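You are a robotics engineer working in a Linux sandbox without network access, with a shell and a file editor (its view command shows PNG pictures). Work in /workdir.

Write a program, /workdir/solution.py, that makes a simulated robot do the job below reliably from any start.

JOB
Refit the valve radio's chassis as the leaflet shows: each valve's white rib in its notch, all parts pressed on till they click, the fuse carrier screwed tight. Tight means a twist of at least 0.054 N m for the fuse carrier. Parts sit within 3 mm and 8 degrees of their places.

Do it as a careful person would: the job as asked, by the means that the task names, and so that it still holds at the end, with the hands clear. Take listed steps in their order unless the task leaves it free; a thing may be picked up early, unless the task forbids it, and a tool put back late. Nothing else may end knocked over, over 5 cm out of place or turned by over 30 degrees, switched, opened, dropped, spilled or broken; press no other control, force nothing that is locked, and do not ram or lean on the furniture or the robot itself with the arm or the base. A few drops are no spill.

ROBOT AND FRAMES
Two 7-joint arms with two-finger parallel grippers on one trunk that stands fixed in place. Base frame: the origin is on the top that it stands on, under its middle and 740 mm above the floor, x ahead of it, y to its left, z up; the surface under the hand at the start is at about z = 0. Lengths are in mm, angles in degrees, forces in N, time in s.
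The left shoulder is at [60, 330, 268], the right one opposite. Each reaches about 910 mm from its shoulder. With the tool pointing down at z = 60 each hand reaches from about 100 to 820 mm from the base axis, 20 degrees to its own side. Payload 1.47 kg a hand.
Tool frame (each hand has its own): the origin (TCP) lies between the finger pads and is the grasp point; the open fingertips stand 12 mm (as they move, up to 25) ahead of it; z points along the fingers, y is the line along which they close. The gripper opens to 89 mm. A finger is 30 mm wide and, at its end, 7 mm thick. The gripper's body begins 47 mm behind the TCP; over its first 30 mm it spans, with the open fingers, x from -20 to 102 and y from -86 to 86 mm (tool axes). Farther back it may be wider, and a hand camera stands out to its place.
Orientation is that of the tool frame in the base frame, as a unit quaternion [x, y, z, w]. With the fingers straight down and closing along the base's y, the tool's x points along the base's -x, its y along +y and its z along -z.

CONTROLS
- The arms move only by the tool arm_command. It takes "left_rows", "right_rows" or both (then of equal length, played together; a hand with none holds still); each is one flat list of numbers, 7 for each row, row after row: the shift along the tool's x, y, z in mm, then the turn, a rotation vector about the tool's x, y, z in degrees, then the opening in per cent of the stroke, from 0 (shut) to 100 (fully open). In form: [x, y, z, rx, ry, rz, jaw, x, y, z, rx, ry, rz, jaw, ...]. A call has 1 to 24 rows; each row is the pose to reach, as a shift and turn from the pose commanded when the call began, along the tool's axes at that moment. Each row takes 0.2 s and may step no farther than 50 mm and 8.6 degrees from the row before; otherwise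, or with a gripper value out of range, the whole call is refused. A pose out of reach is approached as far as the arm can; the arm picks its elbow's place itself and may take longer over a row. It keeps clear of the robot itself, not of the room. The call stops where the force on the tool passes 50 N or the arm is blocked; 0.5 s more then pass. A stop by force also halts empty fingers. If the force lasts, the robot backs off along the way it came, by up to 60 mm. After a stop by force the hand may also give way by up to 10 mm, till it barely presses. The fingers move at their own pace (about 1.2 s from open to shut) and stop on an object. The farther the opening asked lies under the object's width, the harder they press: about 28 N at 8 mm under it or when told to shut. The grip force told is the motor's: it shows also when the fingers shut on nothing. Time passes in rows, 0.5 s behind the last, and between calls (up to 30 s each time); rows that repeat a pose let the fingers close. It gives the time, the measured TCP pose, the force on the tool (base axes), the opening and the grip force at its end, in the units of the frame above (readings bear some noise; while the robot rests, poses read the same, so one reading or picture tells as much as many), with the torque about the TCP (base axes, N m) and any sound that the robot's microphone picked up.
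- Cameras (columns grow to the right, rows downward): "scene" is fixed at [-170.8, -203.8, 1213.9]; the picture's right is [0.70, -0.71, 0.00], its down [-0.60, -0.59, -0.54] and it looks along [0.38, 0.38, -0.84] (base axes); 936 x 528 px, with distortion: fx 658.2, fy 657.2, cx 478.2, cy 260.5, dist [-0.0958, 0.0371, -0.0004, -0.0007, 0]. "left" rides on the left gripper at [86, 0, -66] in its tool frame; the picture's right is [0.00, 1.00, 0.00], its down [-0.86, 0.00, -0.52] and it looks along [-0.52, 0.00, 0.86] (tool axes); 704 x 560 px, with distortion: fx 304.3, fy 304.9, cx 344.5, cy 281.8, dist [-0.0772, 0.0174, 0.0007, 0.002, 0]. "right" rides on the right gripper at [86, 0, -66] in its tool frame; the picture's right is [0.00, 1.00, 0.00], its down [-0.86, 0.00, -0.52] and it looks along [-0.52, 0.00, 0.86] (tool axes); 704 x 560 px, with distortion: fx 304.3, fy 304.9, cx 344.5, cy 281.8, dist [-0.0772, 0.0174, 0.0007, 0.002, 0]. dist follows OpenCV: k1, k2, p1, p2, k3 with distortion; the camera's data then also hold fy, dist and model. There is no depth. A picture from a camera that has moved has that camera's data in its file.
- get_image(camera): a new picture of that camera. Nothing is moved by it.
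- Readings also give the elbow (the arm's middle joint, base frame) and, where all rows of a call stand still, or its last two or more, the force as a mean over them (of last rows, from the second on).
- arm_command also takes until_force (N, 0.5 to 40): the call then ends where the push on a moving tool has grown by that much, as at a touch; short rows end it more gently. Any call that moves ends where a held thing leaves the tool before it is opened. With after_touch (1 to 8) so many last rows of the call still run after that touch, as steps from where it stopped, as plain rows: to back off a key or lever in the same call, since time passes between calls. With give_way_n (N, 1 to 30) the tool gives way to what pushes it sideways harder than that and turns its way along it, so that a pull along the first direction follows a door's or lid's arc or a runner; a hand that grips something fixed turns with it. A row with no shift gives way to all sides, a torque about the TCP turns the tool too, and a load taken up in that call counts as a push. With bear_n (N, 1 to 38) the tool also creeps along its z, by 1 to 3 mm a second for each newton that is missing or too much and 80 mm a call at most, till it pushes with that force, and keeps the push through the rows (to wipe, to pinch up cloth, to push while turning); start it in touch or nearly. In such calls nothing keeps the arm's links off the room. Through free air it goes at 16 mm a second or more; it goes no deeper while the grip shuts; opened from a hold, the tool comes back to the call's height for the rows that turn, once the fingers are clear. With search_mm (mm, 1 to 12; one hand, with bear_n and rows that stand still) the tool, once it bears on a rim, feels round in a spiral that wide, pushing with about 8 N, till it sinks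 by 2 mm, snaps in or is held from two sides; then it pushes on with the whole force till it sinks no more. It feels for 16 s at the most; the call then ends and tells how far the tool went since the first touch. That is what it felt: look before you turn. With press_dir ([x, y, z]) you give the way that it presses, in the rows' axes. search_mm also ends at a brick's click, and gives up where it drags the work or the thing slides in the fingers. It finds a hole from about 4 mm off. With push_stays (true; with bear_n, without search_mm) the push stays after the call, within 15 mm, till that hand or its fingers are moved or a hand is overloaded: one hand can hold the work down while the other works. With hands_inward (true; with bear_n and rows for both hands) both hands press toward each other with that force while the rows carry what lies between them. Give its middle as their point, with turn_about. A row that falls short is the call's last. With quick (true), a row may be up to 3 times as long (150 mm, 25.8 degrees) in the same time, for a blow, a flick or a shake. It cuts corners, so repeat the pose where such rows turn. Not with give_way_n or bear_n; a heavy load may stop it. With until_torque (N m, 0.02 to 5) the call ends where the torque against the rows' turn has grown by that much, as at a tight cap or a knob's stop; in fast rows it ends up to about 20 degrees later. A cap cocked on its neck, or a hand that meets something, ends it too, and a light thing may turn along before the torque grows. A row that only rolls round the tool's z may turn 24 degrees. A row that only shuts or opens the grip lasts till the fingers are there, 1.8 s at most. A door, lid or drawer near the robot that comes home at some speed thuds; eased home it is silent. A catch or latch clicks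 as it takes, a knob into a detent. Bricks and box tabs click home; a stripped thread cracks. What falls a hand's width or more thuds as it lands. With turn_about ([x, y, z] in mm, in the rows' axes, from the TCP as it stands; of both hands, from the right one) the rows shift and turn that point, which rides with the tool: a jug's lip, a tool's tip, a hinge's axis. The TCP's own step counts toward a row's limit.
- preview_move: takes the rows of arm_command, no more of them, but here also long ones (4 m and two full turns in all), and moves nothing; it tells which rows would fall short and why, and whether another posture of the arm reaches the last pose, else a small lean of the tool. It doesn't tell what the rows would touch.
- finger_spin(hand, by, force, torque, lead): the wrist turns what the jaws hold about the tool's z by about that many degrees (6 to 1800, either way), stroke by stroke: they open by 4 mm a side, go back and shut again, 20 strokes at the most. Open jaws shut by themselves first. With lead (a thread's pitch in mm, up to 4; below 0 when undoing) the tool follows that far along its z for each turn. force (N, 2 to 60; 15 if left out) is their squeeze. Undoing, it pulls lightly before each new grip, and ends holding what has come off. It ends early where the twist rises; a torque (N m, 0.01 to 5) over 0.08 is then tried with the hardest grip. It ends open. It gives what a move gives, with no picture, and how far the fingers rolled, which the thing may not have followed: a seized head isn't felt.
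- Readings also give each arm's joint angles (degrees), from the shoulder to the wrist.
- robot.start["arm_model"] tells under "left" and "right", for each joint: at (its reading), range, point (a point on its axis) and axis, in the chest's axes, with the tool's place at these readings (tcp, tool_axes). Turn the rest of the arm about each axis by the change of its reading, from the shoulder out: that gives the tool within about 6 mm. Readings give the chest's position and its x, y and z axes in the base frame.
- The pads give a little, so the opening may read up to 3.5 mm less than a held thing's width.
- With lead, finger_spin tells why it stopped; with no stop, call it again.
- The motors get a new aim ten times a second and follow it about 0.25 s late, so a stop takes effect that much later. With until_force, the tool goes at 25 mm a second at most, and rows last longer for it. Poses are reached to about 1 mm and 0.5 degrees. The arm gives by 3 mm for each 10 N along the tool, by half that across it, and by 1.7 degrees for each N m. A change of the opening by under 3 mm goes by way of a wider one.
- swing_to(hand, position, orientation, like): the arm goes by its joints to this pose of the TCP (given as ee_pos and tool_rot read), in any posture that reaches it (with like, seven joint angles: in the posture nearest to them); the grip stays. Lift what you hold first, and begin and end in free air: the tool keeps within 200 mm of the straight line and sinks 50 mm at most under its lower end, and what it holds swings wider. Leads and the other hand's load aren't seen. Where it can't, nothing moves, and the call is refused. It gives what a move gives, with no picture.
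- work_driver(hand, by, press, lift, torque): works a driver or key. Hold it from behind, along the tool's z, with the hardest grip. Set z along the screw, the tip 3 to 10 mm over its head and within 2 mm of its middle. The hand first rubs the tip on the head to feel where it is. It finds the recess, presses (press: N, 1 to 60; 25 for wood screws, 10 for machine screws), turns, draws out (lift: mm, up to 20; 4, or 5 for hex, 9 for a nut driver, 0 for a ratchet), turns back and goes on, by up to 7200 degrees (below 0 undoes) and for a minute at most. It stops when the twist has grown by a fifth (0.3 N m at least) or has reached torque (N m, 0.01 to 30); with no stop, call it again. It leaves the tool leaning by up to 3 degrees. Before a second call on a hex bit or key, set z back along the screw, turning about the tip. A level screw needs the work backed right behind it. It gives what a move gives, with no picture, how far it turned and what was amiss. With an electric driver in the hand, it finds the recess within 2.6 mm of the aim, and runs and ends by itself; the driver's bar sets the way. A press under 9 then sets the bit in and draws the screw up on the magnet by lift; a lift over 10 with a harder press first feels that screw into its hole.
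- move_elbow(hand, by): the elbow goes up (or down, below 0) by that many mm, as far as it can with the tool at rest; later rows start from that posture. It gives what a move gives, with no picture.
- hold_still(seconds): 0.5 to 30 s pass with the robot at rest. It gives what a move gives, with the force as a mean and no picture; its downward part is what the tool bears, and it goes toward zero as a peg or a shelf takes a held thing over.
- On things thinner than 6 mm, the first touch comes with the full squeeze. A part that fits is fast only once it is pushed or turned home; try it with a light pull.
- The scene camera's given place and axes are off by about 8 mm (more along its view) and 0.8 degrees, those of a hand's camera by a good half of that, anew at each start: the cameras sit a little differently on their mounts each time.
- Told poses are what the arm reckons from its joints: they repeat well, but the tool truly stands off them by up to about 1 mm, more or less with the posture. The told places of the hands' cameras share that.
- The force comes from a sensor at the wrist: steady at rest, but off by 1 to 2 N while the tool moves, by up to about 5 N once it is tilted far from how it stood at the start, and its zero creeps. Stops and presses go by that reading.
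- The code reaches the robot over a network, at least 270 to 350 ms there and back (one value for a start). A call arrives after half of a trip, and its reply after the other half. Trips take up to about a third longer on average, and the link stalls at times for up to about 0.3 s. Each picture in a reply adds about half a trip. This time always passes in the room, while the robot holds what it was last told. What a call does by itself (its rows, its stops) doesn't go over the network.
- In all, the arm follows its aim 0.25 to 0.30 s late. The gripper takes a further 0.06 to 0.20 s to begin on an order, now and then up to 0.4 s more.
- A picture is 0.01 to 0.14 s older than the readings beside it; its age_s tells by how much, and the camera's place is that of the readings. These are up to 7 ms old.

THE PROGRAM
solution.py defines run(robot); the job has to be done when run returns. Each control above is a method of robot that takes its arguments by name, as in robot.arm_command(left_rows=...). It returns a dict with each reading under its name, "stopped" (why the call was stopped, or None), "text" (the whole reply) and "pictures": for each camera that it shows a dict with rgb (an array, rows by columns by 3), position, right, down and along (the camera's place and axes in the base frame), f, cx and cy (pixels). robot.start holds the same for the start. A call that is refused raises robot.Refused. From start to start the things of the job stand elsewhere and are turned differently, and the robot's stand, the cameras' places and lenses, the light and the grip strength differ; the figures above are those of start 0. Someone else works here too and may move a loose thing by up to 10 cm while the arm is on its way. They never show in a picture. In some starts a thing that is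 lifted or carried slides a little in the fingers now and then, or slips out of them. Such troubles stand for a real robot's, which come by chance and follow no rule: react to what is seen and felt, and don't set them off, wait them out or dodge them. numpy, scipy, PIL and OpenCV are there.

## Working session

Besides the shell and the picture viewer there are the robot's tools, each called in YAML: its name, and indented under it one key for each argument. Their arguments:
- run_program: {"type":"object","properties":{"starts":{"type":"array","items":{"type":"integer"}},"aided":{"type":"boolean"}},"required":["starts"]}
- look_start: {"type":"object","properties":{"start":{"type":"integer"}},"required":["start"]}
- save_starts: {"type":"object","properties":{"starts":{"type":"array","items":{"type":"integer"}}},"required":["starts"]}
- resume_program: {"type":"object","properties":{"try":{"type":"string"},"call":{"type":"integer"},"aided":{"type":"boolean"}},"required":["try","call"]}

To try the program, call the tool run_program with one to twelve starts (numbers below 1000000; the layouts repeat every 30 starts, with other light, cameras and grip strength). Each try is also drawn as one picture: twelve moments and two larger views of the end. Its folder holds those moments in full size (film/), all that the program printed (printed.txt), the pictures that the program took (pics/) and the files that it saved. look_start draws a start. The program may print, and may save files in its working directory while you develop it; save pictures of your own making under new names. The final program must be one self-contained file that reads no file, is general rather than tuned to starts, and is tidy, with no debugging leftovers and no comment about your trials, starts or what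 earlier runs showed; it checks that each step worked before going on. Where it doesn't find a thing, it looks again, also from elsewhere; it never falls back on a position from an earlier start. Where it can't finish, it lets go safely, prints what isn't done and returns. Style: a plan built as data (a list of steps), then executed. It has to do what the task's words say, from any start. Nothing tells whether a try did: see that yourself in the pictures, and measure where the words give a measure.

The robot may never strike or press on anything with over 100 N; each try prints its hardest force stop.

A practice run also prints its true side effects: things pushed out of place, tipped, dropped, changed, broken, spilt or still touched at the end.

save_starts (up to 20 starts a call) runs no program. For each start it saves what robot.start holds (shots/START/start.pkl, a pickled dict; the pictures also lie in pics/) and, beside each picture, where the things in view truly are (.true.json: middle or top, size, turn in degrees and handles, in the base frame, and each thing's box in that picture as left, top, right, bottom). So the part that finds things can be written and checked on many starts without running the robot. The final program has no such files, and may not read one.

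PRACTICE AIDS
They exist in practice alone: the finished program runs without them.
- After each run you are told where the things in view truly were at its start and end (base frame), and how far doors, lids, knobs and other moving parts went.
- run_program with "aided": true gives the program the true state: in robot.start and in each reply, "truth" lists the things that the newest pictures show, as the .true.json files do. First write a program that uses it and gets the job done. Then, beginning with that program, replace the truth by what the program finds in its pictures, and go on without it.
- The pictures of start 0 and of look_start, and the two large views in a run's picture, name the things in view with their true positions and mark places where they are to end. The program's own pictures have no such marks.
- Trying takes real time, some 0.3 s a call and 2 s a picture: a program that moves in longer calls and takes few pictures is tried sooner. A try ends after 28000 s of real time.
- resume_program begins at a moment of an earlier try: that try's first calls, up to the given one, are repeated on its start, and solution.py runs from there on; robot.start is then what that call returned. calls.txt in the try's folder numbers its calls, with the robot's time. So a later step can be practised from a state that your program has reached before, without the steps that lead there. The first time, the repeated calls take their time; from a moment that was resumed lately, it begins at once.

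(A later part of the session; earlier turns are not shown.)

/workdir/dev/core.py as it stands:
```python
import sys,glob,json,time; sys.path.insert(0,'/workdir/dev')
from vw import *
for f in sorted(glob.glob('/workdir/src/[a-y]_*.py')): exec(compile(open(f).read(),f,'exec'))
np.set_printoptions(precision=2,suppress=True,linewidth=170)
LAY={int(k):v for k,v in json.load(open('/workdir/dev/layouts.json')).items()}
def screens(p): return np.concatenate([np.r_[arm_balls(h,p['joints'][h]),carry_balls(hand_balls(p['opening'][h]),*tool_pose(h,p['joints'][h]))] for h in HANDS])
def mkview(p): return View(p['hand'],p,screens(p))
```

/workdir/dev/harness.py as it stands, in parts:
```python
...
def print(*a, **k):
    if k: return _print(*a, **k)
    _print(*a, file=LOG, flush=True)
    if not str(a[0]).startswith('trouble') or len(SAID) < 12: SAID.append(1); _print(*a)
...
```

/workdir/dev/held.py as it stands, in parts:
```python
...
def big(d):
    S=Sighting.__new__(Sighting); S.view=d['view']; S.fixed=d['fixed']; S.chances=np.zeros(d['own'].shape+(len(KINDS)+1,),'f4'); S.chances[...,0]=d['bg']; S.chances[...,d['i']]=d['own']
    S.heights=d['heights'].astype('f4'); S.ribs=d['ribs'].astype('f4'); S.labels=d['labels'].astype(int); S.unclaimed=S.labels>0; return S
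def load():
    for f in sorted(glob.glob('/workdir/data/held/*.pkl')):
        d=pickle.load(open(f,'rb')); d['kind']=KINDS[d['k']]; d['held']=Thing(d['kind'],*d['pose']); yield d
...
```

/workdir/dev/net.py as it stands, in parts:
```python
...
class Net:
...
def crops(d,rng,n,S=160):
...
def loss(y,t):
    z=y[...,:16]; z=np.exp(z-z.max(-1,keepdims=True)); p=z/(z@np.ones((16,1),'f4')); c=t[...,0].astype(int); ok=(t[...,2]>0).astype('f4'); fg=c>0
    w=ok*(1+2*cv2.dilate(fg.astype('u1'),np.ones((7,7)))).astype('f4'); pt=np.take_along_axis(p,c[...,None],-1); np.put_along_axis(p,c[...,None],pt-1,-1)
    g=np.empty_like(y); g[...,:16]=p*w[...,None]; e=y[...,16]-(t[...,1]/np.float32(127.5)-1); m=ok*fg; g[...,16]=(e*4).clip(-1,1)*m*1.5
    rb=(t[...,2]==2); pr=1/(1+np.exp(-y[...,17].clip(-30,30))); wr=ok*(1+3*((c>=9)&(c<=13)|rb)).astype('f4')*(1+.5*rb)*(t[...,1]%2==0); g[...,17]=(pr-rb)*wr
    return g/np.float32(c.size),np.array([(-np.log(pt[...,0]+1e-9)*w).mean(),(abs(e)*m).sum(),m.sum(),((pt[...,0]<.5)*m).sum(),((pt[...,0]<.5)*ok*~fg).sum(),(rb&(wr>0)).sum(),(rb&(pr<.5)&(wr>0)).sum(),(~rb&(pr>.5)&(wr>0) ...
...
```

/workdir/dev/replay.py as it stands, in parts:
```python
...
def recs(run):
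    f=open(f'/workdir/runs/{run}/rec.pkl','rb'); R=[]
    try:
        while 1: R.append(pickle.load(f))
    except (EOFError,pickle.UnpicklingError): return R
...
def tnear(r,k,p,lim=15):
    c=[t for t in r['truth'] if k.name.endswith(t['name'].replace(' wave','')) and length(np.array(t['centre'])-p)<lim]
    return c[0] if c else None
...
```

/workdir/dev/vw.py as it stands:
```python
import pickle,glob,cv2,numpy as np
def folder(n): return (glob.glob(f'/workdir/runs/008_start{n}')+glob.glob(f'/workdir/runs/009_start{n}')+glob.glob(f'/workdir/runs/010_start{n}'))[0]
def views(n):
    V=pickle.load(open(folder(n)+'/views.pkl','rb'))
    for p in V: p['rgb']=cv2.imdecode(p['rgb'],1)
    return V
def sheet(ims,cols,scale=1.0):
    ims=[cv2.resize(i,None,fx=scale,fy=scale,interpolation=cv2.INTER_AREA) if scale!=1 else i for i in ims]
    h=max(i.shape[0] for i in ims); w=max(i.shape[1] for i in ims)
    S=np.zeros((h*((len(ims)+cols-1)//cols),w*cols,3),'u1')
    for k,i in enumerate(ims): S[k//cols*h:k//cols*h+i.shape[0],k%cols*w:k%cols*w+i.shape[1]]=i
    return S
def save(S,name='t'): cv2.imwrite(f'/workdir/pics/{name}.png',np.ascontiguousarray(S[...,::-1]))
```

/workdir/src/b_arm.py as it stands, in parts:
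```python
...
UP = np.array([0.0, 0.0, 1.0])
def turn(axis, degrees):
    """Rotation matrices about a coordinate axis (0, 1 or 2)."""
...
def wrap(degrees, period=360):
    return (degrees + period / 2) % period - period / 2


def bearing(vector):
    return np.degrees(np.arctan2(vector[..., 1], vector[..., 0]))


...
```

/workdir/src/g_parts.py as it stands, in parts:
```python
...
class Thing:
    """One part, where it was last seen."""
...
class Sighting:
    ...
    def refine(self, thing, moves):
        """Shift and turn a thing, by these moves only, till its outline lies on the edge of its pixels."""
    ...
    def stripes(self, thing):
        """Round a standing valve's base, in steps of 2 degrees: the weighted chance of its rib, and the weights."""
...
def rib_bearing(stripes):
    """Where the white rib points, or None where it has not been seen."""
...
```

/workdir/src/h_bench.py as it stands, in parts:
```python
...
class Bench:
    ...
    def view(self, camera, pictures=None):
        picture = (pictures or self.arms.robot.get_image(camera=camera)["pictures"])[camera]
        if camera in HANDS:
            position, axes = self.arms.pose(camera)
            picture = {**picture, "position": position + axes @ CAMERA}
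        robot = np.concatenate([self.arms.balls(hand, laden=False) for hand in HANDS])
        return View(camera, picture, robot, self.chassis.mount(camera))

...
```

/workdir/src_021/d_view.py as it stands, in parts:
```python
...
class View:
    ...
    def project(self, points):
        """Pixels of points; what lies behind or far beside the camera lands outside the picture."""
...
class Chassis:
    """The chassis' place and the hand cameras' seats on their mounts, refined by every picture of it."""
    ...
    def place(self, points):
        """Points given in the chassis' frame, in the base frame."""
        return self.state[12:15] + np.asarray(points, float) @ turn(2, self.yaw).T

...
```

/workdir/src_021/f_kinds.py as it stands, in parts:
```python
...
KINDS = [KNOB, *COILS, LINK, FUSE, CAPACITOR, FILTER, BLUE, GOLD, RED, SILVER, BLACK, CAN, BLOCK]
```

```bash
cd /workdir/dev; cat replay.py; cat > t52.py <<'E'
from replay import *
for run in sorted(os.listdir('/workdir/runs')):
    if run[:3] not in sys.argv[1:]: continue
    seen={}
    for r in recs(run):
        ch=[t for t in r['truth'] if 'chassis' in t['name']]
        C=Chassis(); C.state=r['state']
        for k,seat in r['fitted']:
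            k=KINDS[k]
            if not k.symmetry: continue
            t=tnear(r,k,C.place(seat)+UP*k.height/2,8)
            if t: seen.setdefault((k.name,seat),[]).append(wrap(t['yaw']-C.yaw,360/k.symmetry))
    print(run,' '.join('%s %.0f/%.0f'%(k[0].split()[-2][:4],v[0],v[-1]) for k,v in seen.items()))
E
python3 t52.py 012 021
```

```text
import sys; sys.path.insert(0,'/workdir/dev')
from core import *
import pickle
def recs(run):
    f=open(f'/workdir/runs/{run}/rec.pkl','rb'); R=[]
    try:
        while 1: R.append(pickle.load(f))
    except (EOFError,pickle.UnpicklingError): return R
_IDX={}
def picture(run,r):
    if run not in _IDX: _IDX[run]=[(f,np.array(json.load(open(f))['position'])) for f in sorted(glob.glob(f'/workdir/runs/{run}/pics/*_*t.json'))]
    c=[f for f,p in _IDX[run] if f.endswith(r['hand']+'.json') and length(p-r['pic']['position'])<.09]
    if c: return cv2.imread(min(c,key=lambda f:abs(int(os.path.basename(f).split('_')[0])-r['call']))[:-5]+'.png')[...,::-1].copy()
import os
LAYERS=unpack_network()
def tnear(r,k,p,lim=15):
    c=[t for t in r['truth'] if k.name.endswith(t['name'].replace(' wave','')) and length(np.array(t['centre'])-p)<lim]
    return c[0] if c else None
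def replay(run,want):
    R=recs(run); C=Chassis(); C.guess(*R[0]['state'][[12,13,15]]); B=Bench.__new__(Bench); B.chassis=C; B.leaflet=R[0]['leaflet']; B.edges=np.array([900,1200])
    for r in R:
        rgb=picture(run,r)
        if rgb is None: continue
        B.fitted=[Step(KINDS[k],s,None) for k,s in r['fitted']]; pic={**r['pic'],'rgb':rgb,'position':r['tcp'][0]+r['tcp'][1]@(86.4,0,-66.3)}
        v=View(r['hand'],pic,screens(r),C.mount(r['hand'])); C.fit(v,B.built()); v.correct(C.mount(r['hand']))
        if want(r):
            loose=[Thing(KINDS[k],f,A) for k,f,A,*_ in r['loose']]; held=Thing(KINDS[r['held'][0]],*r['held'][1:]) if r['held'] else None
            yield r,B,Sighting(v,LAYERS,B.screens(),loose+[B.seated(s) for s in B.fitted]+[held]*bool(held)),loose,held
012_start100 volt -0/-0 filt -0/-0 filt -0/-0 blue 4/4 gold 1/1 red -0/-0 silv -0/-0 blac -1/-1
012_start101 volt 1/-0 filt -1/-0 filt 0/1 blue -2/-1 gold -9/-7 red 0/1 silv -1/-0 blac -1/-0
012_start102 volt -0/-0 filt -0/-0 filt -0/-0 blue 1/1 gold -1/-0 red -0/-0 silv -0/1 blac 1/1
012_start90 volt 1/1 filt -2/-2 filt -2/-2 blue -0/-0 gold -0/-0 red -0/-0 silv -0/-0 blac -0/-0
012_start91 volt 0/0 filt 0/0 filt 0/0 blue 1/1 gold 1/1 silv 0/0 blac 0/0
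012_start92 volt 0/0 filt 0/0 filt 0/0 blue 0/0 gold 0/0 red 0/1 silv 0/0 blac 0/0
012_start93 volt -0/-0 filt 1/1 filt 1/1 blue 1/1 gold -0/-0 red -0/-0 silv -0/-0 blac 1/1
012_start94 filt -0/-0 filt -0/-0 blue -0/1 gold 1/1 red -0/-0 silv -0/-0 blac -1/-0
012_start95 volt 0/0 filt 0/0 filt 0/0 blue 1/1 gold 0/0 red 0/0 silv 0/0 blac 0/0
012_start96 volt 1/1 filt 0/0 filt 0/0 blue 0/0 gold 0/1 red 0/0 silv -1/-1 blac 0/0
012_start97 
012_start99 volt -0/-0 filt -0/-0 filt -0/-0 blue -0/-0 gold -0/-0 red 1/1 silv -0/-0 blac -0/-0
021_start101 volt -1/-1 filt -1/-1 filt -1/-1 blue 3/3 gold 7/7 red 1/1 silv -2/-2 blac 0/0
021_start121 volt 0/0 filt 0/0 filt 0/0 blue 0/0 gold 7/-1 silv 6/6 blac 0/0
021_start128 volt 0/0 filt 0/0 filt 0/0 blue 0/0 gold 0/0 red -2/-2 silv -1/-1 blac 0/0
021_start130 volt 1/-0 filt -0/-0 filt -0/-0 blue -0/-0 gold 2/2 red -0/-0 silv -2/-2
021_start132 volt 0/0 filt 0/0 filt 0/0 blue 0/0 gold 1/1 red 0/0 silv -3/-3 blac -1/-1
021_start140 volt -0/-0 filt 1/1 filt 0/0 blue 1/1 gold -3/-3 red 0/0 silv -2/-2 blac 1/1
021_start141 volt 1/2 filt 0/-0 filt 0/-0 blue 0/-0 gold -4/-3 red 0/-1 silv -1/-1 blac -3/-3
021_start144 volt 0/0 filt -1/-1 filt 0/0 blue 3/3 gold -1/-1 red -1/-1 silv 2/2 blac 1/1
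021_start90 volt -0/-0 filt -0/-0 filt -0/-0 blue -3/-3 gold 2/2 red -0/-0 silv -0/-0 blac -1/-1
021_start94 volt 1/0 filt 0/0 filt 0/0 blue 3/3 gold 2/2
021_start95 volt 0/0 filt 0/0 filt 0/0 blue 3/3 gold 0/0 red -2/-2 silv -1/-1 blac -2/-2
021_start97 volt 0/-1 filt -0/-1 filt 1/0 blue -4/-4 gold 1/1 red 2/2 silv -8/-8 blac 0/0
```

```bash
cd /workdir; grep -n "def stripes" -A22 runs/012_start100/solution.py; grep -n "def rib_bearing" -A14 runs/012_start100/solution.py; grep -n "truth" runs/012_start100/solution.py | head -20; ls dev/t*.py | tr '\n' ' '; cat dev/t40.py 2>/dev/null | head -40; cat /tmp/w5.txt
```

```text
1077:    def stripes(self, thing):
1078-        """Round a standing valve's base, in steps of 2 degrees: weighted whiteness, and the weights."""
1079-        outward = circle(1, 0, 180)
1080-        points = thing.foot + 13.2 * outward[:, None] + np.array([3.0, 5.5, 8, 10.5])[:, None] * UP
1081-        offsets = self.view.position - points
1082-        facing = (unit(offsets) * outward[:, None]).sum(-1)
1083-        eave = max((radius - 13.2) / (height - 10.5) for height, radius in thing.kind.profile[2:])
1084-        pixels = self.view.project(points)
1085-        labels = sample(self.chances[..., KINDS.index(thing.kind) + 1], (pixels - 0.5) / 2)
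1086-        plain = (self.in_sight(points) & (labels > 0.3)).all(1) & (facing[:, 0] > 0.22 + 0.6 * eave)
1087-        whiteness = np.sort(tone(sample(self.view.smooth, pixels).min(-1)), 1)[:, :2].mean(1)
1088-        if plain.sum() < 20:
1089-            return np.zeros((2, 180))
1090-        weights = plain * (facing[:, 0] * self.view.focal[0] / length(offsets[:, 0])) ** 4
1091-        return np.array([weights * (whiteness - np.percentile(whiteness[plain], 30)), weights])
1092-
1093-
1094-def rib_bearing(stripes):
1095-    """Where the white rib points, or None where it has not been seen."""
1096-    whiteness = stripes[0] / (stripes[1] + 1e-4)
1097-    peak = np.convolve(np.tile(whiteness, 3), np.ones(5), "same")[180:360].argmax()
1098-    near = np.arange(peak - 7, peak + 8)
1099-    if whiteness[peak] < 0.4:
1094:def rib_bearing(stripes):
1095-    """Where the white rib points, or None where it has not been seen."""
1096-    whiteness = stripes[0] / (stripes[1] + 1e-4)
1097-    peak = np.convolve(np.tile(whiteness, 3), np.ones(5), "same")[180:360].argmax()
1098-    near = np.arange(peak - 7, peak + 8)
1099-    if whiteness[peak] < 0.4:
1100-        return None
1101-    return 2 * np.average(near, weights=np.maximum(whiteness[near % 180] - 0.5 * whiteness[peak], 0))
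1102-
1103-
1104-# ---------------------------------------------------------------- what the pictures have shown of the table
1105-
1106-# What stands up from the bare chassis: middle, radius and top.
1107-STUBS = [*(((u, v), 17, 55) for u, v in ((-135, 75), (-72, 75), (-135, 12), (-15, 12), (105, 12))),
1108-         *(((u, 75), 15.5, 57) for u in (-12, 45)), *(((u, 12), 13, 84) for u in (-75, 45)),
2236:    def __init__(s, r): s.r = r; s.start = r.start; s.Refused = r.Refused; s.n = 0; s.truth = r.start.get('truth'); s.t = 0
2242:            if name == 'get_image': s.truth = o.get('truth'); s.pic = {k: v for k, v in o['pictures'][kw['camera']].items() if k != 'rgb'}; return o
2244:            ex = [l[:400 if name == 'finger_spin' else 110].replace('tool went since the first touch', 'went') for l in o['text'].split('\n') if l and not re.match(r'(time|left_|right_|chest|head pan|(left|right) joints allow|stopped in|truth)', l)]
2250:def truths(spy):
2251:    T = spy.truth; T = (T['things'] if isinstance(T, dict) else T) or []
2254:    c = [t for t in truths(spy) if kind.name.endswith(t['name'].replace(' wave', ''))]
2258:    if t is None: return 'no truth'
2268:        pickle.dump(dict(call=spy.n, hand=hand, pic=spy.pic, truth=truths(spy), joints={h: A.joints(h) for h in HANDS}, opening={h: A.opening(h) for h in HANDS}, tcp=A.pose(hand), eye=s.true_eye, told_eye=(s.view.position, s.view.axes), found=s.chassis_found, state=b.chassis.state.copy(), leaflet=b.leaflet,
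2300:# ---- data gathering: the close looks do not change the stock; ribs and places from the truth
dev/t1.py dev/t10.py dev/t11.py dev/t12.py dev/t13.py dev/t14.py dev/t15.py dev/t16.py dev/t17.py dev/t18.py dev/t2.py dev/t20.py dev/t21.py dev/t22.py dev/t23.py dev/t24.py dev/t25.py dev/t26.py dev/t27.py dev/t28.py dev/t29.py dev/t3.py dev/t30.py dev/t31.py dev/t32.py dev/t33.py dev/t34.py dev/t35.py dev/t36.py dev/t37.py dev/t38.py dev/t39.py dev/t4.py dev/t40.py dev/t41.py dev/t42.py dev/t43.py dev/t5.py dev/t50.py dev/t51.py dev/t52.py dev/t6.py dev/t7.py dev/t8.py dev/t9.py from replay import *
for run in sorted(os.listdir('/workdir/runs')):
    if not os.path.exists(f'/workdir/runs/{run}/rec.pkl'): continue
    try: R=recs(run)
    except Exception: continue
    seen={}
    for r in R:
        for t in r.get('truth') or []:
            if t.get('tilt',0)>30: seen.setdefault((t['name'],tuple(np.round(np.array(t['centre'])/20))),[]).append((r['call'],t['centre'],t['yaw'],t['tilt']))
    for k,v in seen.items(): print(run,k[0],len(v),v[0],v[-1][0])
for f in sorted(glob.glob('/workdir/shots/*/pics/*.true.json')+glob.glob('/workdir/shots/*/*.true.json')):
    T=json.load(open(f)); T=T['things'] if isinstance(T,dict) else T
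    for t in T:
        if t.get('tilt',0)>30: print(f,t['name'],t['centre'])
print(len(glob.glob('/workdir/shots/*')))
print([ (k.name,f.round()) for k,f,A in __import__('labels').static_things(1) if k.keyed])
5983 82550
30 8 loss 0.0349 h 0.149 miss 0.197 fp 0.114 rib miss 0.508 fp 0.559
250 61 loss 0.2813 h 0.151 miss 0.252 fp 0.175 rib miss 0.665 fp 0.454
```

```bash
cd /workdir/dev; export OMP_NUM_THREADS=1 OPENBLAS_NUM_THREADS=1; cat > t53.py <<'E'
from held import *
import collections
rows=[]; ims=[]
for f in sorted(glob.glob('/workdir/data/held/*.pkl')):
    d=pickle.load(open(f,'rb')); k=KINDS[d['k']]
    if not k.keyed: continue
    h=Thing(k,*d['pose']); S=big(d); p,A=d['tcp']; t=d['truth']
    if not h.standing or t['tilt']>10: continue
    cam=bearing(S.view.position-h.foot); true=t['yaw']-90; rel=wrap(true-cam); Y=turn(2,bearing(A[:,1])-90); e0=(t['centre']-h.middle)@Y
    if abs(rel)>80: continue
    out=[]
    for moves in (None,[np.r_[Y[:,1],0,0,0]],[np.r_[Y[:,1],0,0,0],np.r_[UP,0,0,0]],[np.r_[Y[:,1],0,0,0],np.r_[UP,0,0,0],np.r_[.05*Y[:,0],0,0,0],np.r_[0,0,0,.1*Y[:,0]]]):
        if moves and len(moves)==1: moves=moves+[np.r_[.001*UP,0,0,0]]
        g=h if moves is None else S.refine(h,np.array(moves))
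        b=rib_bearing(S.stripes(g)); out.append(np.nan if b is None else wrap(b-true))
    print(d['run'],d['call'],d['phase'][:3],k.name[:5],'rel %4.0f pitch %3.0f prior %5.1f'%(rel,np.degrees(np.arcsin(A[2,0])),wrap(bearing(h.axes[:,0])-true)),e0.round(1),np.round(out,1),((t['centre']-g.middle)@Y).round(1))
    rows.append((rel,*out))
    if len(ims)<24 and d['run'][:3]=='021':
        c=S.view.project(h.foot+10*UP).round().astype(int); ims.append(cv2.resize((S.view.rgb[c[1]-45:c[1]+45,c[0]-45:c[0]+45]*1.6).clip(0,255).astype('u1'),None,fx=2.5,fy=2.5,interpolation=cv2.INTER_CUBIC))
X=np.array(rows)
for lo,hi in ((0,20),(20,40),(40,60),(60,80)):
    m=(abs(X[:,0])>=lo)&(abs(X[:,0])<hi); print(lo,m.sum(),'seen',np.isfinite(X[m,1:]).mean(0).round(2),'rms',np.sqrt(np.nanmean(X[m,1:]**2,0)).round(1))
from vw import *
save(sheet(ims,6))
E
python3 t53.py > /tmp/o.txt 2>&1; grep ^021 /tmp/o.txt | head -60; tail -5 /tmp/o.txt
```

```text
021_start101 279 fit blue  rel  -26 pitch  -0 prior  -3.3 [-1.4  0.2 -0.3] [nan nan nan nan] [-1.   0.2 -0.9]
021_start101 302 fit gold  rel    8 pitch  -0 prior  -7.4 [-1.  -0.4 -0.3] [ nan  nan -0.7  nan] [-0.6 -0.2 -2.3]
021_start101 325 fit red v rel   77 pitch -15 prior  -1.3 [ 0.5 -0.4 -0. ] [nan nan nan nan] [ 1.5 -0.3 -3. ]
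021_start101 343 fit silve rel   14 pitch  -0 prior   1.5 [-1.6 -0.3 -0.2] [0.9 1.4 1.1 1.1] [-0.4 -0.3 -1.1]
021_start101 368 fit black rel   31 pitch  -0 prior  -0.2 [-0.7  0.4  0. ] [nan nan nan nan] [ 0.9 -0.1 -1.5]
021_start121 328 fit blue  rel   15 pitch   0 prior  -0.1 [-2.8  0.2 -0.8] [nan nan nan nan] [-1.2 -0.2 -1.9]
021_start121 350 fit gold  rel    9 pitch  -0 prior  -7.1 [0.1 0.6 0. ] [nan nan nan 2.5] [-0.2  0.1 -1.3]
021_start121 532 set silve rel  -55 pitch -15 prior  -4.0 [ 0.2  0.1 -0. ] [nan nan nan nan] [-2.8  0.4  6.6]
021_start121 556 fit silve rel   -8 pitch   0 prior   8.7 [ 0.1  1.1 -4.5] [2.1 6.5 nan 5.9] [-2.1  0.4 -0.2]
021_start121 572 set silve rel   -6 pitch   0 prior   7.2 [1.5 0.  0.6] [nan nan nan nan] [-2.3 -1.5  0.8]
021_start121 592 fit silve rel    7 pitch  -0 prior  -6.1 [-0.5  0.2 -0.7] [-1.   2.2  2.5  0.1] [-1.4 -0.4  0. ]
021_start121 612 fit black rel   47 pitch   0 prior  -0.8 [-1.5  0.3 -0.1] [nan nan nan nan] [-0.6  0.5  0.6]
021_start121 669 set gold  rel    7 pitch  -0 prior  -6.1 [-2.   1.1 -0.9] [2.5 3.7 3.8 1.2] [ 0.2  0.9 -2.2]
021_start121 692 fit gold  rel   -0 pitch  -0 prior   0.9 [-1.8  0.6 -0.5] [nan nan nan nan] [-1.6  0.3 -1. ]
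021_start128 286 set blue  rel   -6 pitch  60 prior -92.8 [-0.1  0.5  0.4] [nan nan nan nan] [-0.1  0.2 -0.2]
021_start128 308 fit blue  rel   -1 pitch  -0 prior  -0.1 [-1.8  0.4 -0.9] [nan nan nan nan] [ 0.7  0.1 -3.3]
021_start128 324 fit gold  rel   -1 pitch  -0 prior  -0.1 [-0.1  0.3  0.2] [nan nan 1.8 nan] [ 1.6 -0.4 -2.8]
021_start128 340 fit red v rel  -19 pitch  -0 prior   2.1 [-1.4  0.2 -0.3] [nan nan nan nan] [-0.2  0.3 -1.5]
021_start128 374 fit silve rel   -3 pitch  -0 prior   1.2 [ 2.3 -0.   1. ] [nan nan nan nan] [1.4 0.3 0.2]
021_start128 393 fit black rel   44 pitch  -0 prior  -0.4 [-1.1  0.2 -0.4] [nan nan nan nan] [-0.2  0.  -0.4]
021_start130 327 fit blue  rel    2 pitch   0 prior  -0.2 [-1.   0.2  0.1] [nan nan nan nan] [-2.7  0.4 -0. ]
021_start130 343 fit gold  rel    4 pitch   0 prior  -2.3 [ 0.  -0.1  0.6] [ nan  nan -0.2  nan] [ 0.7 -0.9 -1.7]
021_start130 363 fit red v rel   16 pitch -15 prior   0.2 [-1.9 -0.8 -0.4] [nan nan nan nan] [-2.3 -1.1 -0.4]
021_start130 386 fit silve rel   -1 pitch   0 prior   2.2 [ 3.5  0.1 -0.3] [nan nan nan nan] [-1.1 -1.2  2.2]
021_start130 405 fit black rel   32 pitch   0 prior  -0.9 [-1.7  0.2  0.1] [nan nan nan nan] [-0.9 -0.6  1.6]
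021_start132 421 fit blue  rel   -0 pitch   0 prior   0.0 [-0.9  0.2  0.6] [nan nan nan nan] [ 1.2  0.1 -2.2]
021_start132 490 fit gold  rel   31 pitch   0 prior  -1.0 [-1.1 -0.5 -0.8] [nan nan nan nan] [-2.3 -0.7 -0.5]
021_start132 507 fit red v rel   15 pitch  -0 prior  -0.2 [-1.7  0.7  0.1] [nan nan nan nan] [-1.  -0.2 -0.9]
021_start132 523 fit silve rel   27 pitch  -0 prior   2.7 [ 1.3  0.3 -0. ] [nan nan nan nan] [-1.8 -0.5  0. ]
021_start132 540 fit black rel   14 pitch -15 prior   0.7 [-0.3 -0.3  0.3] [nan nan nan nan] [ 0.  -0.8  0.4]
021_start140 349 set blue  rel  -44 pitch   0 prior  43.1 [-1.   1.1 -0.1] [nan nan nan nan] [ 0.2 -0.1 -0.9]
021_start140 368 fit blue  rel   -1 pitch  -0 prior  -0.9 [-1.4 -0.6 -1.4] [nan nan nan nan] [-2.  -1.2  0.5]
021_start140 384 fit gold  rel  -19 pitch  -0 prior   3.1 [0.5 0.  0.4] [nan nan nan nan] [-0.2 -0.7 -2. ]
021_start140 401 fit red v rel  -46 pitch  -0 prior   0.0 [-0.2  0.4  0.4] [nan nan nan nan] [ 0.5 -0.  -1.7]
021_start140 417 fit silve rel   -3 pitch  -0 prior   1.1 [  2.2  -0.6 -13.7] [nan nan nan nan] [ 2.  -1.  -2.6]
021_start140 446 fit black rel   34 pitch   0 prior  -1.1 [-2.2 -0.1  0.1] [nan nan nan nan] [ 0.1 -0.8 -0.2]
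021_start141 313 fit blue  rel    2 pitch   0 prior   0.1 [-0.7  0.  -0.1] [ 0.4  3.1  2.5 -2. ] [ 0.1 -0.2 -1.5]
021_start141 364 fit gold  rel   43 pitch   0 prior   4.1 [-1.   0.  -0.4] [nan nan nan nan] [-1.2 -0.1 -1.3]
021_start141 380 fit red v rel  -29 pitch -45 prior   0.9 [-1.4 -0.  -0.3] [nan nan nan nan] [-2.4 -0.4 -1.7]
021_start141 466 fit silve rel  -14 pitch  -0 prior   1.1 [ 0.9  0.1 -0.2] [nan nan nan nan] [ 0.3 -0.6  0.5]
021_start141 487 fit black rel   43 pitch  -0 prior   3.3 [-0.8  0.   0.4] [nan nan nan nan] [0.4 0.5 1.2]
021_start141 581 set red v rel  -16 pitch  -0 prior   2.9 [-0.6  0.3  1.4] [ nan  nan -0.2  nan] [ 0.9  0.  -1.4]
021_start141 600 fit red v rel  -15 pitch  -0 prior   1.0 [-1.3 -0.8 -0.2] [nan nan nan nan] [ 1.   0.3 -1.4]
021_start144 278 fit blue  rel   77 pitch -15 prior  -2.3 [-0.4  0.4  0.7] [nan nan nan nan] [-1.2  0.4 -0.3]
021_start144 302 fit gold  rel   60 pitch   0 prior   0.3 [1.2 0.1 0.1] [nan nan nan nan] [ 0.2 -0.2 -1.2]
021_start144 320 fit red v rel   45 pitch   0 prior   0.4/workdir/dev/t53.py:22: RuntimeWarning: Mean of empty slice
021_start144 338 fit silve rel    3 pitch  -0 prior  -2.3 [ 0.6 -0.9  0.3] [nan nan 0.3 2.2] [ 0.4 -1.7 -0.4]
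021_start144 362 fit black rel  -43 pitch  -0 prior  -1.5 [-1.3 -0.5 -0.5] [nan nan nan nan] [ 0.7 -0.8 -1.6]
021_start90 362 fit blue  rel  -16 pitch   0 prior   3.4 [-0.9 -0.6  0.3] [nan nan nan nan] [ 1.8 -0.8 -1.9]
021_start90 378 fit gold  rel  -27 pitch   0 prior  -0.6 [ 0.   0.6 -0.9] [nan nan nan nan] [-0.   0.5 -2.6]
021_start90 395 fit red v rel   17 pitch   0 prior   0.1 [-0.3  0.  -0.1] [nan nan nan nan] [ 0.6 -0.1 -0.6]
021_start90 414 fit silve rel   17 pitch   0 prior   0.4 [ 0.5 -0.  -0. ] [nan nan nan nan] [0.1 0.1 0.3]
021_start90 436 fit black rel   31 pitch  -0 prior   1.6 [-1.1  0.3  0.8] [nan nan nan nan] [-0.4  0.9  1.7]
021_start94 313 fit blue  rel  -12 pitch  -0 prior  -2.9 [-1.3  0.9  0.9] [nan nan nan nan] [ 1.4  1.5 -1.3]
021_start94 338 fit gold  rel  -27 pitch -30 prior  -2.0 [-0.2  0.3 -0.2] [nan nan nan nan] [-1.  -0.1 -1.4]
021_start94 397 set red v rel   14 pitch -30 prior   1.9 [-2.4 -0.7 -0.9] [nan nan nan 2.4] [-3.3 -1.4 -2. ]
021_start94 425 set red v rel   16 pitch -30 prior  -0.0 [-1.2  0.1 -0.1] [nan nan nan nan] [-2.8 -0.4 -0.9]
021_start94 469 set red v rel   14 pitch -30 prior   2.0 [-1.8 -0.4  0.2] [nan nan 1.5 2.8] [-3.  -0.9 -1. ]
021_start94 497 set red v rel   28 pitch -30 prior   2.9 [ 0.1 -1.3 -8.1] [nan nan nan nan] [-1.4 -1.4 -0.7]
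021_start94 525 set red v rel   33 pitch -30 prior  -2.1 [-1.6 -0.6 -0.2] [nan nan nan nan] [-1.3 -1.  -1.4]
021_start97 411 fit black rel  -32 pitch  15 prior   0.0 [-0.6  0.5  0.1] [nan nan nan nan] [ 0.   0.7 -1.5]
0 133 seen [0.32 0.32 0.49 0.4 ] rms [1.9 2.6 2.  3.9]
20 71 seen [0.04 0.07 0.14 0.15] rms [ 4.5  7.1 15.6  4.4]
40 39 seen [0.03 0.03 0.03 0.03] rms [0.3 1.7 1.3 4.3]
60 7 seen [0. 0. 0. 0.] rms [nan nan nan nan]
```

View /workdir/pics/t.png

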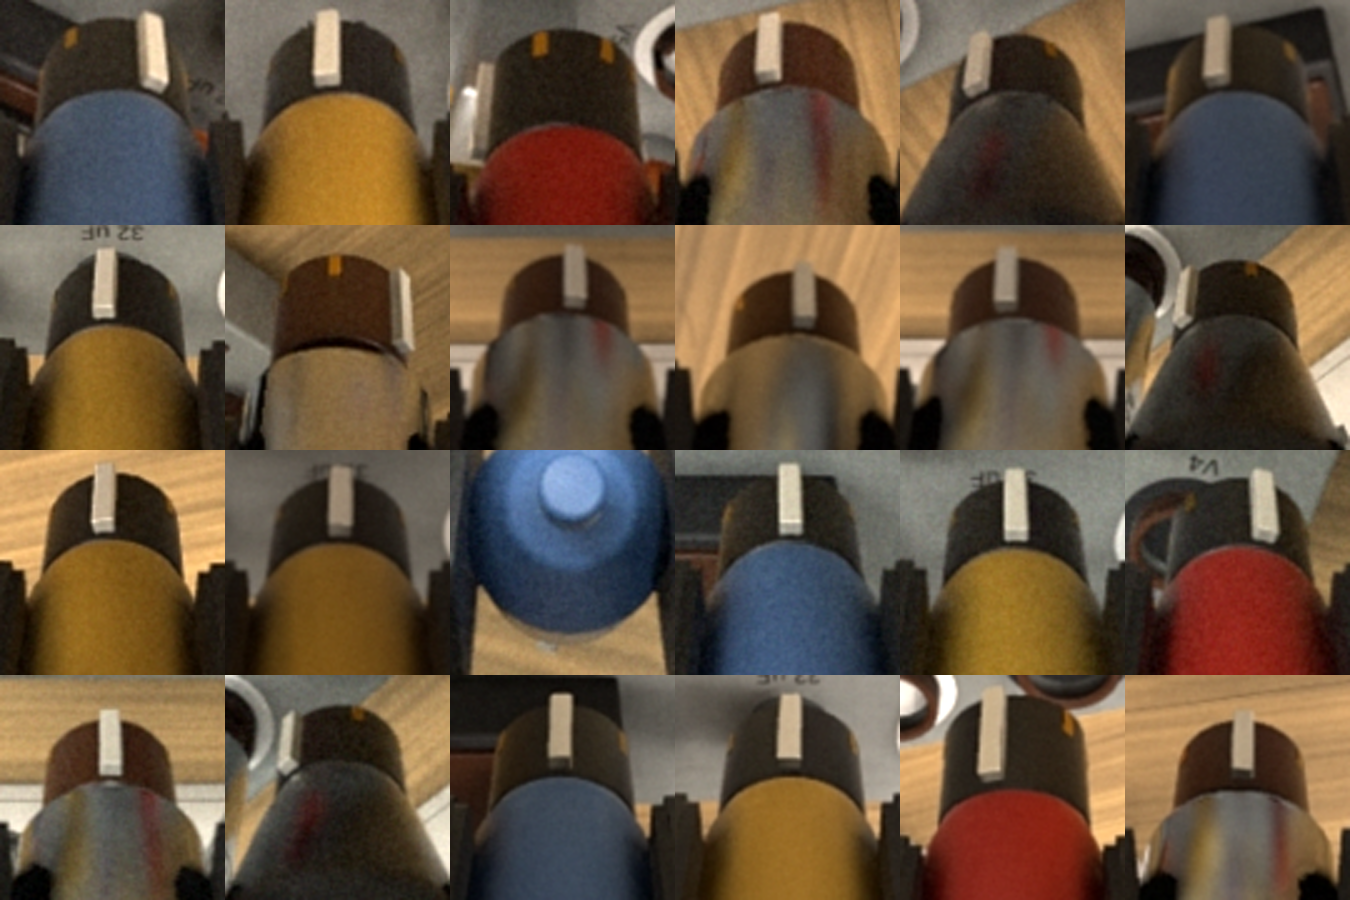

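```bash
cd /workdir; python3 dev/fits.py '021*' valve can | cut -c1-260; cat /tmp/w5.txt
```

```text
5983 82550
30 8 loss 0.0349 h 0.149 miss 0.197 fp 0.114 rib miss 0.508 fp 0.559
250 61 loss 0.2813 h 0.151 miss 0.252 fp 0.175 rib miss 0.665 fp 0.454
500 122 loss 0.3700 h 0.155 miss 0.271 fp 0.194 rib miss 0.663 fp 0.449
750 183 loss 0.3616 h 0.153 miss 0.258 fp 0.176 rib miss 0.674 fp 0.399Traceback (most recent call last):
  File "/workdir/dev/fits.py", line 17, in <module>
    seq.append('%s(%.1f,%.1f,%.1f|%.0f,%.0f,%.0f)%s'%(k,*(p-p0)[:2],p[2]-z,*(F-F0),'*' if 'snap' in l else '')+('pop' if 'pop' in l else ''))
                                                          ~^~~
TypeError: unsupported operand type(s) for -: 'float' and 'NoneType'
```

```bash
cd /workdir/dev; export OMP_NUM_THREADS=1 OPENBLAS_NUM_THREADS=1; cat > ev.py <<'E'
from net import *
import sys
groups={'s':'s1?.pkl','r012':'r012_start9[0-3].pkl','r021':'r021_start9[0-7].pkl','t':'t023_start18[15].pkl'}
for g,pat in groups.items():
    D=[d for f in sorted(glob.glob('/workdir/data/'+pat)) for d in pickle.load(open(f,'rb'))]; rng=np.random.default_rng(0)
    X=[c for _ in range(60) for c in crops(D[rng.integers(len(D))],rng,4)]
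    for w in sys.argv[1:]:
        N=Net(pickle.load(open(w,'rb'))); st=sum(loss(N.run(x)[0],t)[1] for x,t in X)
        print(g,w,'loss %.4f h %.3f miss %.3f fp %.3f rib miss %.3f fp %.3f'%(st[0]/len(X),st[1]/st[2]/2,st[3]/st[2],st[4]/st[2],st[6]/st[5],st[7]/st[5]),flush=True)
E
cp w5.pkl /tmp/w5a.pkl; python3 ev.py w4.pkl /tmp/w5a.pkl; ls -la w?.pkl; cat /tmp/w5.txt | tail -3
```

```text
s w4.pkl loss 0.1024 h 0.090 miss 0.099 fp 0.092 rib miss 0.636 fp 0.326
s /tmp/w5a.pkl loss 0.1933 h 0.127 miss 0.192 fp 0.248 rib miss 0.798 fp 0.197
r012 w4.pkl loss 0.1953 h 0.110 miss 0.168 fp 0.114 rib miss 0.510 fp 0.497
r012 /tmp/w5a.pkl loss 0.4003 h 0.154 miss 0.310 fp 0.268 rib miss 0.682 fp 0.598
r021 w4.pkl loss 0.1974 h 0.093 miss 0.139 fp 0.087 rib miss 0.479 fp 0.412
r021 /tmp/w5a.pkl loss 0.3907 h 0.124 miss 0.270 fp 0.216 rib miss 0.598 fp 0.445
t w4.pkl loss 0.3460 h 0.207 miss 0.268 fp 0.102 rib miss 0.591 fp 0.169
t /tmp/w5a.pkl loss 0.3305 h 0.206 miss 0.292 fp 0.264 rib miss 0.752 fp 0.251
-rw-r--r-- 1 agent agent 258047 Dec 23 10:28 w1.pkl
-rw-r--r-- 1 agent agent 258047 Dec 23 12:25 w2.pkl
-rw-r--r-- 1 agent agent 331612 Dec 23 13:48 w3.pkl
-rw-r--r-- 1 agent agent 331612 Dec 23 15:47 w4.pkl
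-rw-r--r-- 1 agent agent 331612 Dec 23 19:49 w5.pkl
500 122 loss 0.3700 h 0.155 miss 0.271 fp 0.194 rib miss 0.663 fp 0.449
750 183 loss 0.3616 h 0.153 miss 0.258 fp 0.176 rib miss 0.674 fp 0.399
1000 237 loss 0.3277 h 0.158 miss 0.256 fp 0.170 rib miss 0.668 fp 0.368
```

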